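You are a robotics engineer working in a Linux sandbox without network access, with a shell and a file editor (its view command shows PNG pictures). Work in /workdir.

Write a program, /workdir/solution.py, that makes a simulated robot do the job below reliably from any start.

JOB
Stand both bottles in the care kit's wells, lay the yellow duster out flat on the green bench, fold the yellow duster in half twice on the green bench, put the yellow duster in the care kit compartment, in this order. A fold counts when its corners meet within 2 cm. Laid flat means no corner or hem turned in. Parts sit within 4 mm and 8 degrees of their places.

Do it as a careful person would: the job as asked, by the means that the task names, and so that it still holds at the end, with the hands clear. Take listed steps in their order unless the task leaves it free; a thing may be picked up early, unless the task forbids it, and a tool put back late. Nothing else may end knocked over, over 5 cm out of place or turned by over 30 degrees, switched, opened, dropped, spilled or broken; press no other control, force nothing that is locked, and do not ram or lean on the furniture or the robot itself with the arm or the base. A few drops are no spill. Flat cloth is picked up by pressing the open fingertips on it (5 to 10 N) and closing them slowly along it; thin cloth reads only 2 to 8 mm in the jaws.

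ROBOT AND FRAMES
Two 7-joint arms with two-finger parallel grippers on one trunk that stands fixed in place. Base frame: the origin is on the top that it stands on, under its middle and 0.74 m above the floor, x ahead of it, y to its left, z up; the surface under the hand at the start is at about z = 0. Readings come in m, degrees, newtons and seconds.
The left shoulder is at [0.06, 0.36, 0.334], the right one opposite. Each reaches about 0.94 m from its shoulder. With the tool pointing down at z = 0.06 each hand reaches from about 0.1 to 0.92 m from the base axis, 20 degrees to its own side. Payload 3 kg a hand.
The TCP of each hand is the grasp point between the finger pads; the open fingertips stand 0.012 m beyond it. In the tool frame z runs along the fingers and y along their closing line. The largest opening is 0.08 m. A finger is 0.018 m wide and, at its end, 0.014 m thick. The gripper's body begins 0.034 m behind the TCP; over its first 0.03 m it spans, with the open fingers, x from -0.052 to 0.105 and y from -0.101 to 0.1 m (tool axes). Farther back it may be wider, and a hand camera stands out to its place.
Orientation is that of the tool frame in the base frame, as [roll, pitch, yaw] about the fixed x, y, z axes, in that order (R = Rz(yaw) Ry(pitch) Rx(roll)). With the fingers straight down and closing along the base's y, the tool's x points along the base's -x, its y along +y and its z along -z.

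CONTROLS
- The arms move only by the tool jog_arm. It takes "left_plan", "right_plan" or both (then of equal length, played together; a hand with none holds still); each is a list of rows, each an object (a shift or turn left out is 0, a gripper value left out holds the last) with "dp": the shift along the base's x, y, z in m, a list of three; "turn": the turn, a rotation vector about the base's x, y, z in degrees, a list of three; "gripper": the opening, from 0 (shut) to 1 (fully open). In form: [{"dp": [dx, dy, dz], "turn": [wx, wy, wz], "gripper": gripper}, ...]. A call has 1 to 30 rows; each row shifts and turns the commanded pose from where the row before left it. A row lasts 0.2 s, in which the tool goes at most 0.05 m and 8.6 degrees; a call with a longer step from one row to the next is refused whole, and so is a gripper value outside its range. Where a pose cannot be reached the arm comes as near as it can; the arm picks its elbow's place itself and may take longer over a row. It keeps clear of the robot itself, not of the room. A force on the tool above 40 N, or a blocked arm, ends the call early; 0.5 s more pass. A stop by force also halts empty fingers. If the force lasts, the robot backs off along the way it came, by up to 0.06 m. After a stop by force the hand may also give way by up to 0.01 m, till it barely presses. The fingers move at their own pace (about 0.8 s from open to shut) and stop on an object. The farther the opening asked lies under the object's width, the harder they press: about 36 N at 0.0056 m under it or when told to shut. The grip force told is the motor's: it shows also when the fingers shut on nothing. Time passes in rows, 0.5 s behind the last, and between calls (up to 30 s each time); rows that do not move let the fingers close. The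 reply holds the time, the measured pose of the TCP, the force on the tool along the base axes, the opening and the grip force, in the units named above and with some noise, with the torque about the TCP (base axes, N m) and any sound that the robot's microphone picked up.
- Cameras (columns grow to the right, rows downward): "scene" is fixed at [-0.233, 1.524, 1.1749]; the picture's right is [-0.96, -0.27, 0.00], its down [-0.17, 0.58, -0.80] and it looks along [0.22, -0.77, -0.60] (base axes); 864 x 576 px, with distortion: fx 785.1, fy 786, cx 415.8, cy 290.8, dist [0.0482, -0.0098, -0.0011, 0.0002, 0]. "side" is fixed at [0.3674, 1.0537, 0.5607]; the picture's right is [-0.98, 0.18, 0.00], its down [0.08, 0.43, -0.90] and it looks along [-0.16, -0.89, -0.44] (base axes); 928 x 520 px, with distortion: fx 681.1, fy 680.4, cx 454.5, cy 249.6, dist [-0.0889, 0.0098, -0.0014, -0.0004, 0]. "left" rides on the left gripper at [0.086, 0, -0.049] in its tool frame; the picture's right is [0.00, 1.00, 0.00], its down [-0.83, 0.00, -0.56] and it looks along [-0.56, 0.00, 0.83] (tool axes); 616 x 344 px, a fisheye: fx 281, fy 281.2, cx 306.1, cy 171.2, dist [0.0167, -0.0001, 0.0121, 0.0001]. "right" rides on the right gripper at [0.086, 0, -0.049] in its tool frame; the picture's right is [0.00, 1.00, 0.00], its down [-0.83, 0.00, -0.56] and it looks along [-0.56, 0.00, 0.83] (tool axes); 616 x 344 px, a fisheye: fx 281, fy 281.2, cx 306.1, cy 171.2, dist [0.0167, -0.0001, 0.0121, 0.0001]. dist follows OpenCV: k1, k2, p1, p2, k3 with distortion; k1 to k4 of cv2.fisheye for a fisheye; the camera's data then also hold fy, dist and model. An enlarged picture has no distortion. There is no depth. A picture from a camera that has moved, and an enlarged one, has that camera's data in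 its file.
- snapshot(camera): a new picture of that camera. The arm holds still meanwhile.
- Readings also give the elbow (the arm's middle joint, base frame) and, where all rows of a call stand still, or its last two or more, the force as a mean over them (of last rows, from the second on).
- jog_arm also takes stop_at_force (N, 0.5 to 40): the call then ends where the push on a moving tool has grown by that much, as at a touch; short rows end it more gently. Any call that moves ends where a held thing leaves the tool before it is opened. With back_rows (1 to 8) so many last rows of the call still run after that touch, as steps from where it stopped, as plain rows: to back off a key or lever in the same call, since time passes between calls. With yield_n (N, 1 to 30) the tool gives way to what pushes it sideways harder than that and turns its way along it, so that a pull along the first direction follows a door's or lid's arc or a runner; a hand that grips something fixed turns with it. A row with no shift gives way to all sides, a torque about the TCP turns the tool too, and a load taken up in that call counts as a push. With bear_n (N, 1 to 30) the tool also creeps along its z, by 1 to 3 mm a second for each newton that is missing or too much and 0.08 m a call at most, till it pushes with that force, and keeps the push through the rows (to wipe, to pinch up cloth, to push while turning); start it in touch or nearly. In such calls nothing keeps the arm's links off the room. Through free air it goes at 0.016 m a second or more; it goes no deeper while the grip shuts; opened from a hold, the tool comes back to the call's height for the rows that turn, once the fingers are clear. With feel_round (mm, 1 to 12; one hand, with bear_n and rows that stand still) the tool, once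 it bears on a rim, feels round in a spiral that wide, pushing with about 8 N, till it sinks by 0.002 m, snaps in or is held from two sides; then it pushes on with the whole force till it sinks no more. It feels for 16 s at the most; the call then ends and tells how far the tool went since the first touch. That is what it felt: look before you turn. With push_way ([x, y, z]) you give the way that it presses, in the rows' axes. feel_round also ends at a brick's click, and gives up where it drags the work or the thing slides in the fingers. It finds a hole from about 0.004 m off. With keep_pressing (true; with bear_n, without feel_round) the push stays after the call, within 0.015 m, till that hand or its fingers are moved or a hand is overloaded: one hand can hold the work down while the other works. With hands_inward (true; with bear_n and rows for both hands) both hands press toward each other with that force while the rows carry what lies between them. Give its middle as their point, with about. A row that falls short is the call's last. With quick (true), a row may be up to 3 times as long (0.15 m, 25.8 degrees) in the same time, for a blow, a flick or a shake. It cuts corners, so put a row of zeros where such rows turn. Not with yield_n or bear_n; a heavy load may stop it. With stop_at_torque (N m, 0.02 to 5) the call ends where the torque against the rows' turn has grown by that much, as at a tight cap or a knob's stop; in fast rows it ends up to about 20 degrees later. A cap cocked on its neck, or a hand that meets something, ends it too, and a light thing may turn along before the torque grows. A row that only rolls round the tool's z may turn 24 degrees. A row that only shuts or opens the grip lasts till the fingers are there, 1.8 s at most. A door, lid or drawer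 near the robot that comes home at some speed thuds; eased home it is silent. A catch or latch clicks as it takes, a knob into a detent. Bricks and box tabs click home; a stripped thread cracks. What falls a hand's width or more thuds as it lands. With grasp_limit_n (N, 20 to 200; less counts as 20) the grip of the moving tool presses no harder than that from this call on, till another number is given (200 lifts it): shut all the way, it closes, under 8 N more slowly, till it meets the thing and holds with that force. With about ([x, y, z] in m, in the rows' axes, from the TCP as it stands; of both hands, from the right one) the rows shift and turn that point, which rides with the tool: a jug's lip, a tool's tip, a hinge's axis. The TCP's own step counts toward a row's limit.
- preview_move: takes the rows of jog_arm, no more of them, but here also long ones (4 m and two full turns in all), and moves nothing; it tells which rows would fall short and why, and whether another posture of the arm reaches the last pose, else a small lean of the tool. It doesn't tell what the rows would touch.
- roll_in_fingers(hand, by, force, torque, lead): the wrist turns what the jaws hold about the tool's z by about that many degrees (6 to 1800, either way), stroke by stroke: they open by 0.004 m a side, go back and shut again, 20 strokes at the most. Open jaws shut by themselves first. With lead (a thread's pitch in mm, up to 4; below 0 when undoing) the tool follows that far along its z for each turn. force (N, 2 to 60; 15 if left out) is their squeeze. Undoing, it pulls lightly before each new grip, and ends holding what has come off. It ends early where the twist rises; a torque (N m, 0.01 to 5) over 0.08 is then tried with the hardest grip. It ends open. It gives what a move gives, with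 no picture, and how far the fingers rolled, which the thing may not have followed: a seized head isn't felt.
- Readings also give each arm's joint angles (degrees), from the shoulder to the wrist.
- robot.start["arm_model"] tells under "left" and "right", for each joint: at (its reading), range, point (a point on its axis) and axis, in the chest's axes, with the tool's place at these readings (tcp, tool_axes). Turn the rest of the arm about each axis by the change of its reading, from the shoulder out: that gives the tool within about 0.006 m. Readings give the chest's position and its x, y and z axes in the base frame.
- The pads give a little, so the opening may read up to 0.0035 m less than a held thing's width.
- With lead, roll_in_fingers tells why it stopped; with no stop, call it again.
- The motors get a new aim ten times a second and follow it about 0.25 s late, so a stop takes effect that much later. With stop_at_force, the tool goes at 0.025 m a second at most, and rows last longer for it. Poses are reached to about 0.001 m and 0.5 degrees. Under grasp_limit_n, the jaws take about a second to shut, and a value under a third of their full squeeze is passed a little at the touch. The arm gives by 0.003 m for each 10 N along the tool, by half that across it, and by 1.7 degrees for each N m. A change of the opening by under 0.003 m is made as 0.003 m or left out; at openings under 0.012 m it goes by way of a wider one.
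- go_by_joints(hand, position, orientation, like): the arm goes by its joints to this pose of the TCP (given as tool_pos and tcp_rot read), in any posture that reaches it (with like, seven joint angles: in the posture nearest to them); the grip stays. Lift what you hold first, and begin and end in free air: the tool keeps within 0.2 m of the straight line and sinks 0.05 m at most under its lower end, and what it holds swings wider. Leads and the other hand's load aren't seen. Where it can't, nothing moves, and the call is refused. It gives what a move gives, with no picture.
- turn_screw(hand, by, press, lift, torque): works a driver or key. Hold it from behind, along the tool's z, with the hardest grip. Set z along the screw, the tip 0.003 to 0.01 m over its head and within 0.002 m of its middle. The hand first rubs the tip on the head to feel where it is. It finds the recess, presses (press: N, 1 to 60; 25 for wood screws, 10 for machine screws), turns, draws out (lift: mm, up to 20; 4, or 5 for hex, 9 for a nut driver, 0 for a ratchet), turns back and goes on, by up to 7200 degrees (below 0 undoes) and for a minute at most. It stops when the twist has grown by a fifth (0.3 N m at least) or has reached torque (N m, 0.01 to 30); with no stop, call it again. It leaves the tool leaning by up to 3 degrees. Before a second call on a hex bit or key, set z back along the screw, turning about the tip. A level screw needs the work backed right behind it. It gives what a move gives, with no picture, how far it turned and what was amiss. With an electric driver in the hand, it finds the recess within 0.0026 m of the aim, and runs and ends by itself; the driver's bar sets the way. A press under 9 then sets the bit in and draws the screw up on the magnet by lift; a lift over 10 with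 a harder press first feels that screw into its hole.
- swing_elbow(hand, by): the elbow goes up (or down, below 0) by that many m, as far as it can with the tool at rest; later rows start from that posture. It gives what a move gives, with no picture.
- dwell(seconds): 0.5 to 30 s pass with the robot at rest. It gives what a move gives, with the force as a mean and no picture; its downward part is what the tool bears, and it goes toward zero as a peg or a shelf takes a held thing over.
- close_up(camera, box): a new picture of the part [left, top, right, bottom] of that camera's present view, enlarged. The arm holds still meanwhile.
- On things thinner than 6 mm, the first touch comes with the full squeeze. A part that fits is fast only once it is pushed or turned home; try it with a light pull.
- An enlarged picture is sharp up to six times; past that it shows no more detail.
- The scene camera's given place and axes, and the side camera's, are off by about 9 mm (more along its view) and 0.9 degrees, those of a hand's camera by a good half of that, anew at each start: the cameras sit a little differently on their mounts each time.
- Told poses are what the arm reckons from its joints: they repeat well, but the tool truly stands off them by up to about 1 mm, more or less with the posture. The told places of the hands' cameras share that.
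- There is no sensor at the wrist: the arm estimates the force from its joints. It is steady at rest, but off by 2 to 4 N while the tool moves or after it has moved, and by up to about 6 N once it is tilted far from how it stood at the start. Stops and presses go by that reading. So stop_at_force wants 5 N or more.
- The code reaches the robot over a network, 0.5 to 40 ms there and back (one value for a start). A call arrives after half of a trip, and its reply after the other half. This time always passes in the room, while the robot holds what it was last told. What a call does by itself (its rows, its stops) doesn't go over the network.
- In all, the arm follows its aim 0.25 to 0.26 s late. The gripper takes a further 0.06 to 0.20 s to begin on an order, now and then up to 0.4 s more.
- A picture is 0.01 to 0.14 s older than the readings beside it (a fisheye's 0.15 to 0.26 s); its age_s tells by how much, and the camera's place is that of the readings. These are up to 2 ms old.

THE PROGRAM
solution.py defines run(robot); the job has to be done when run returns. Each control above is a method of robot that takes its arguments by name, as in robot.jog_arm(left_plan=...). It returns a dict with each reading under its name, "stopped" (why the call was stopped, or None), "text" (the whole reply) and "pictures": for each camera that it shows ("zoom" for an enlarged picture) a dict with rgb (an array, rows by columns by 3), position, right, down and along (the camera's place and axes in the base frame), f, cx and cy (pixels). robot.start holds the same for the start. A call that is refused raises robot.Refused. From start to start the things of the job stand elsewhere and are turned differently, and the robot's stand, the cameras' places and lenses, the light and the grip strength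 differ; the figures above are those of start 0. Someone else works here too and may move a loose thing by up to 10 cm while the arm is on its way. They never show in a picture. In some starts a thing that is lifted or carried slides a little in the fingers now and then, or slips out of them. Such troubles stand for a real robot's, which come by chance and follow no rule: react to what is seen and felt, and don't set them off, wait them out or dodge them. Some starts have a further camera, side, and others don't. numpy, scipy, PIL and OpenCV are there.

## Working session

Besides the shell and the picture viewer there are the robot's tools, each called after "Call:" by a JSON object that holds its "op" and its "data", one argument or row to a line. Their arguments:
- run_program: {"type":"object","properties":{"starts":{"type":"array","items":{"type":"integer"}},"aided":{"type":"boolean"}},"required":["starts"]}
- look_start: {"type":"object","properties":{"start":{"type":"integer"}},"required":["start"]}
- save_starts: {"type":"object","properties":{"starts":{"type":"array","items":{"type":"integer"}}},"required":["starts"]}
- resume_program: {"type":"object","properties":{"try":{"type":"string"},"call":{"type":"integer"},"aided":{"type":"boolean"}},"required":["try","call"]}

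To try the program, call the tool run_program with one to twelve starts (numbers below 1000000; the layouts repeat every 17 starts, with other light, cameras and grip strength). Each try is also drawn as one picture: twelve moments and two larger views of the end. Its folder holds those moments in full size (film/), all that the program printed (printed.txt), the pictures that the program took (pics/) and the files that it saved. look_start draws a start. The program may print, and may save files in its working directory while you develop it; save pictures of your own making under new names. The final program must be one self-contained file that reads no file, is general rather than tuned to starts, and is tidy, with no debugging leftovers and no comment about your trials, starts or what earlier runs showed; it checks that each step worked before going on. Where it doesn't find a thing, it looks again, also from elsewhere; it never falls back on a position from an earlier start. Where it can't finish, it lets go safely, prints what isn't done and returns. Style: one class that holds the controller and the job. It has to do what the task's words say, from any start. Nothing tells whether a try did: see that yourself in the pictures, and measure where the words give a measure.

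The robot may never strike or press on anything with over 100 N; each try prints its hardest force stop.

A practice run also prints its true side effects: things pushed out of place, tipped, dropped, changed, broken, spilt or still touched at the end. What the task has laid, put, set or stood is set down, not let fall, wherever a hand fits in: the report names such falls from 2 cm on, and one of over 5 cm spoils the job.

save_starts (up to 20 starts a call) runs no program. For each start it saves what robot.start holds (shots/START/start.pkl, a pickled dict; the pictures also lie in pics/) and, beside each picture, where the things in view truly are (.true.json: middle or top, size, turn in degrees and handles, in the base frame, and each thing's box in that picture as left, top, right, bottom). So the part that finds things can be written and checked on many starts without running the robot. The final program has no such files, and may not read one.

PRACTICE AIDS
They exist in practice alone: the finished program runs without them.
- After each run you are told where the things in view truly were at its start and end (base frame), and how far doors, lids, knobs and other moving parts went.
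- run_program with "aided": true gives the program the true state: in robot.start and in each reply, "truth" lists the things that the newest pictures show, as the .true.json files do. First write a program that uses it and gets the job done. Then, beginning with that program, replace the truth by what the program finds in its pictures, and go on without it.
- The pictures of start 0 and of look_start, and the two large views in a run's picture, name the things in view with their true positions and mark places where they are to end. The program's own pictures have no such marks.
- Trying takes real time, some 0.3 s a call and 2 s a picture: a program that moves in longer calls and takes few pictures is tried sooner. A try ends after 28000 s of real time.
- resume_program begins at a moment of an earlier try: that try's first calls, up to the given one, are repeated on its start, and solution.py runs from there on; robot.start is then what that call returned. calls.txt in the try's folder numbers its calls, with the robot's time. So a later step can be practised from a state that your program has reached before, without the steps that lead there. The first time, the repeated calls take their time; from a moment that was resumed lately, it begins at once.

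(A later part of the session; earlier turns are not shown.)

View /workdir/tmp/a.png

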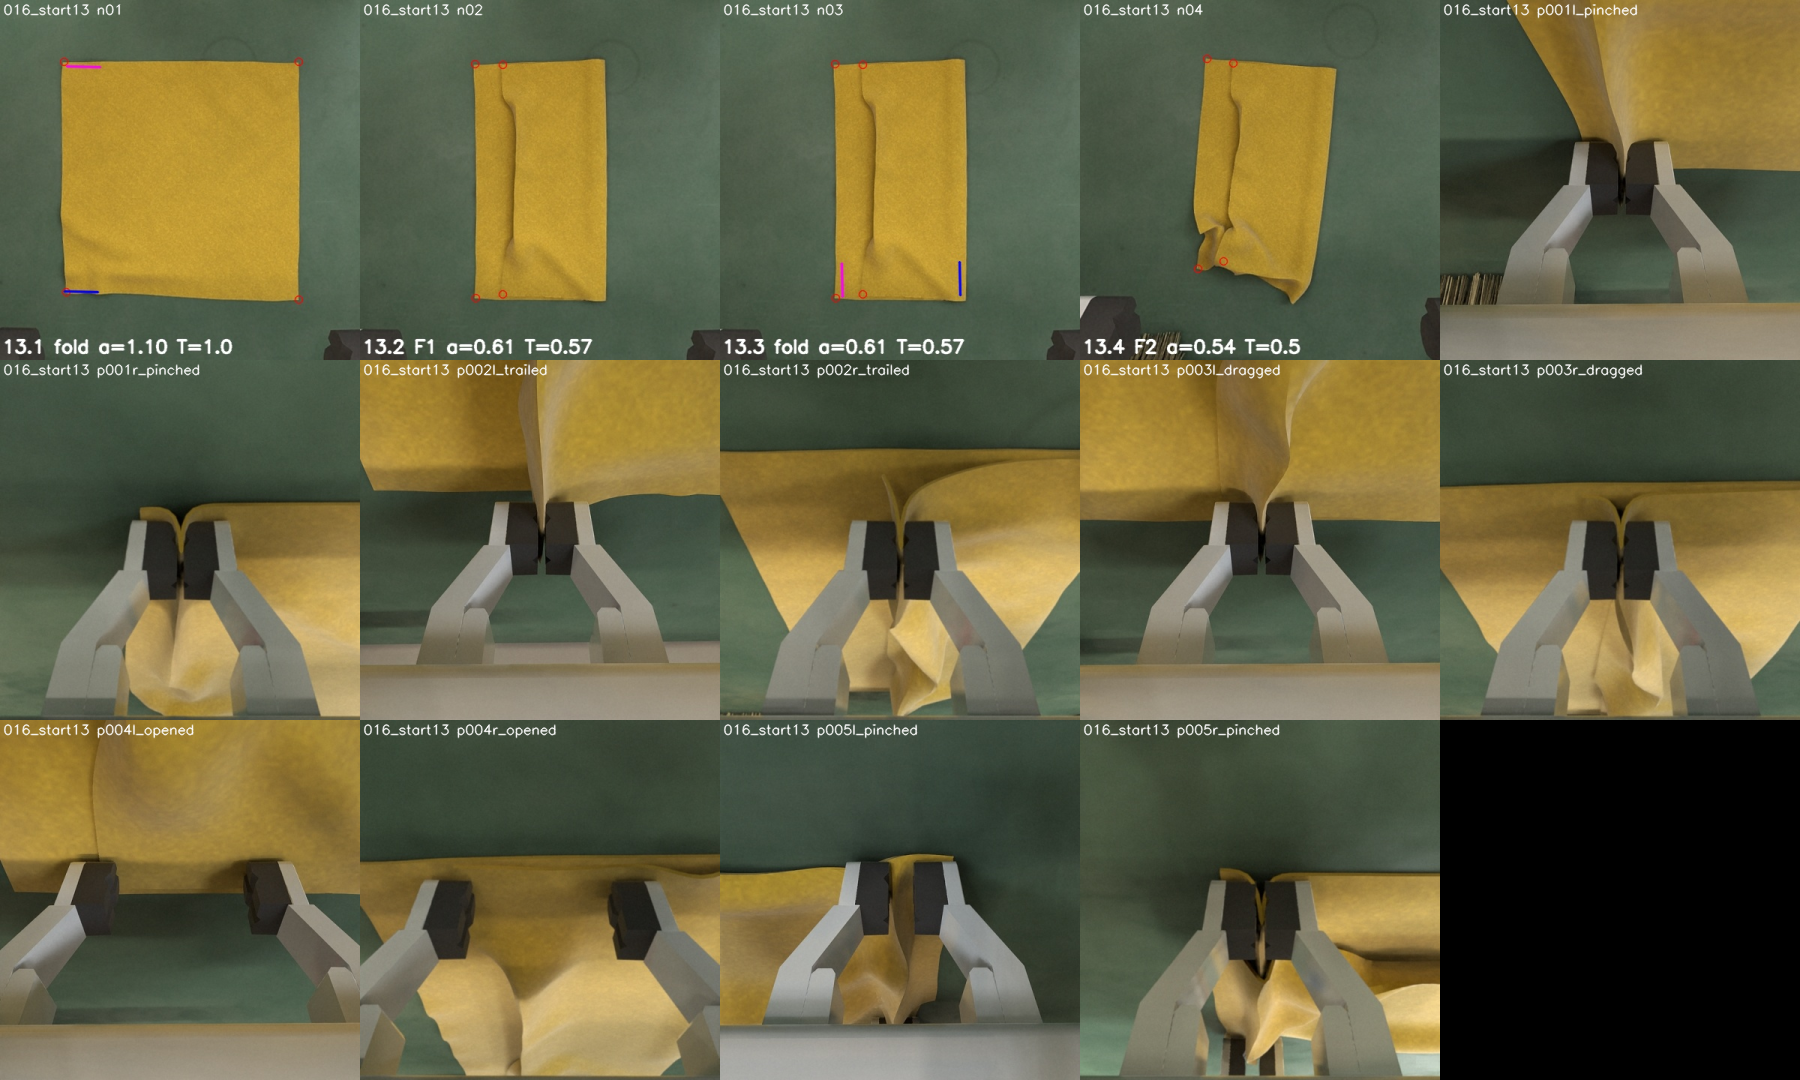

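```bash
cd /workdir; grep -A8 "RES peek 5" runs/016_start13/log.txt | cut -c1-220; grep -h -A1 -B1 "left the tool" runs/01[0-3]_start*/log.txt | grep -v '^--' | cut -c1-190 | head -24; grep -c "left the tool" runs/013_start*/log.txt | tr '\n' ' '
```

```text
RES peek 5 pinched l o=0.0085 | r o=0.003 c0(14,-10,-1) c3(25,32,-1)
  #48 jog_arm rt=228 t=378.1 | l13 [0.5237, 0.11, 0.1033] F=[-0.1, -0.4, -0.2] o=0.0 g=34.8 | r13 [0.5237, -0.0498, 0.1013] F=[0.3, -2.8, 0.1] o=0.0028 g=5.8
  !! stopped in row 4 (left hand): the held thing left the tool; the commanded pose is now the measured one [] q=[25.6, 18.9, 2.6, 132.2, -2.3, 28.7, -59.7] [17.4, 23.9, 15.7, 125.5, -11.4, 31.8, -48.8]
  #49 jog_arm rt=234 t=379.0 | l2 [0.5238, 0.1101, 0.0237] F=[-1.0, 0.8, 0.1] o=0.0 g=34.8 | r2 [0.5241, -0.0496, 0.024] F=[-0.8, -2.0, 0.9] o=0.0028 g=5.5
  #50 jog_arm rt=241 t=380.5 | l3 [0.5237, 0.1105, 0.1003] F=[0.9, -0.2, 0.4] o=0.04 g=0.1 | r3 [0.5229, -0.0496, 0.0996] F=[1.1, -1.9, 0.3] o=0.0398 g=0.1
  #51 jog_arm rt=245 t=384.1 | l15 [0.4309, 0.0287, 0.3781] F=[-0.2, 2.2, 0.2] o=0.08 g=0.1 | r15 [0.4993, -0.3703, 0.2999] F=[0.4, -1.5, 0.4] o=0.0798 g=0.1
  #52 close_up rt=247 t=None
   truth [[0.558, -0.078, 0.001], [0.278, -0.066, 0.001], [0.284, -0.031, 0.004], [0.548, -0.044, 0.001]] open 0.5 top 0.034 sides [0.28  0.036 0.264 0.035]
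RES RESULT F2  d01 d23 d12 d30 d02 d13 [280. 264.  36.  35. 278. 271.] [0.176 0.317] 0.87
  #17 jog_arm rt=51 t=21.5 | r13 [0.5087, -0.3859, 0.1316] F=[1.8, 2.0, 0.4] o=0.0 g=25.6
  !! stopped in row 4 (right hand): the held thing left the tool; the commanded pose is now the measured one [] q=[8.4, -40.8, -14.1, 140.1, -9.4, 90.2, -0.8] [9.0, 9.5, -1.7, 142.0, -58.3, 
   truth [[0.324, 0.234, 0.001], [0.4, 0.189, 0.001], [0.341, 0.219, 0.003], [0.35, 0.347, 0.001]] open 0.17 top 0.063 sides [0.088 0.066 0.128 0.116]
  #27 jog_arm rt=75 t=31.9 | r7 [0.5034, -0.3502, 0.1466] F=[-1.3, -2.0, 0.4] o=0.0 g=24.9
  !! stopped in row 4 (right hand): the held thing left the tool; the commanded pose is now the measured one [] q=[-0.7, -39.9, -7.2, 140.3, -5.5, 89.3, -5.3] [8.9, 2.1, -7.5, 148.3, 0.2, 29
   truth [[0.403, 0.313, 0.001], [0.473, 0.254, 0.001], [0.405, 0.3, 0.001], [0.42, 0.479, 0.001]] open 0.19 top 0.064 sides [0.092 0.082 0.18  0.167]
  #27 jog_arm rt=68 t=32.9 | r7 [0.5022, -0.3505, 0.1466] F=[-0.8, -0.3, 0.2] o=0.0 g=25.3
  !! stopped in row 4 (right hand): the held thing left the tool; the commanded pose is now the measured one [] q=[-0.7, -34.9, -5.2, 148.8, -3.8, 75.9, -3.4] [9.2, 2.0, -7.8, 148.4, 0.3, 29
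  #28 jog_arm rt=70 t=34.6 | r4 [0.5021, -0.35, 0.1966] F=[-1.3, 0.0, 0.1] o=0.04 g=0.0
  #80 jog_arm rt=449 t=150.7 | l2 [0.3482, 0.2571, 0.0345] F=[0.3, -3.2, -0.9] o=0.0 g=25.0 | r2 [0.4117, 0.07, 0.0341] F=[0.1, 0.3, 0.3] o=0.0041 g=8.2
  !! stopped in row 2 (left hand): the held thing left the tool; the commanded pose is now the measured one [] q=[3.3, 14.3, 5.6, 157.3, 61.2, 38.1, 13.8] [30.3, 33.8, 18.4, 123.4, -23.4, 26
RES pinch {'left': (0.0, array([ 0.348,  0.257, 63.765, 36.   ,  0.034])), 'right': (0.0041, array([ 0.412,  0.071, 20.011,  0.   ,  0.045]))}
  #58 jog_arm rt=312 t=109.4 | l7 [0.404, 0.1981, 0.0159] F=[1.4, -1.4, 2.5] o=0.0131 g=1.0
  !! stopped in row 5 (left hand): the held thing left the tool; the commanded pose is now the measured one [] q=[18.0, 20.6, 3.2, 155.9, -17.0, 3.5, 99.0] [3.5, -35.4, -8.8, 148.8, -5.8, 76
  #59 jog_arm rt=315 t=110.3 | l2 [0.4053, 0.1978, 0.0164] F=[1.4, -1.0, 0.7] o=0.007 g=13.1
  #74 jog_arm rt=410 t=122.8 | r3 [0.3356, -0.0377, 0.0451] F=[1.9, -2.5, -0.1] o=0.0 g=19.4
  !! stopped in row 3 (right hand): the held thing left the tool; the commanded pose is now the measured one [] q=[-4.7, -35.1, -1.7, 148.9, -1.9, 75.8, -5.1] [37.8, 18.0, 9.0, 150.0, -12.4,
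  #75 jog_arm rt=412 t=124.1 | r1 [0.3354, -0.0377, 0.0796] F=[2.8, -0.9, 0.4] o=0.04 g=0.0
  #58 jog_arm rt=425 t=114.7 | l3 [0.3879, 0.016, 0.0419] F=[0.8, -0.4, -1.4] o=0.0003 g=0.1
  !! stopped in row 3 (left hand): the held thing left the tool; the commanded pose is now the measured one [] q=[23.5, 24.5, 18.7, 139.8, -25.2, 18.4, 56.7] [5.9, -35.8, -11.1, 149.1, -7.2,
  #59 jog_arm rt=426 t=116.0 | l1 [0.3872, 0.0167, 0.08] F=[1.7, -0.1, -2.1] o=0.0405 g=0.0
  #50 jog_arm rt=341 t=82.1 | l2 [0.5745, 0.1767, 0.0122] F=[0.2, 1.2, 1.9] o=0.0 g=15.9 | r2 [0.3752, 0.0163, 0.0154] F=[0.8, -1.6, 2.0] o=0.0023 g=43.1
  !! stopped in row 2 (left hand): the held thing left the tool; the commanded pose is now the measured one [] q=[2.9, 35.5, 14.3, 124.4, -21.9, 22.4, 96.0] [35.1, 29.5, 11.6, 135.7, -20.9, 
  #51 jog_arm rt=344 t=83.0 | l2 [0.5736, 0.1766, 0.0122] F=[1.2, 0.1, 0.5] o=0.0 g=16.4 | r2 [0.3753, 0.0152, 0.0152] F=[2.1, -0.3, 2.0] o=0.0023 g=43.5
runs/013_start0/log.txt:0 runs/013_start1/log.txt:1 runs/013_start11/log.txt:1 runs/013_start13/log.txt:0 runs/013_start14/log.txt:0 runs/013_start2/log.txt:0 runs/013_start3/log.txt:0 runs/013_start4/log.txt:0 runs/013_start5/log.txt:1 runs/013_start6/log.txt:0 runs/013_start7/log.txt:2 runs/013_start9/log.txt:0 
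```

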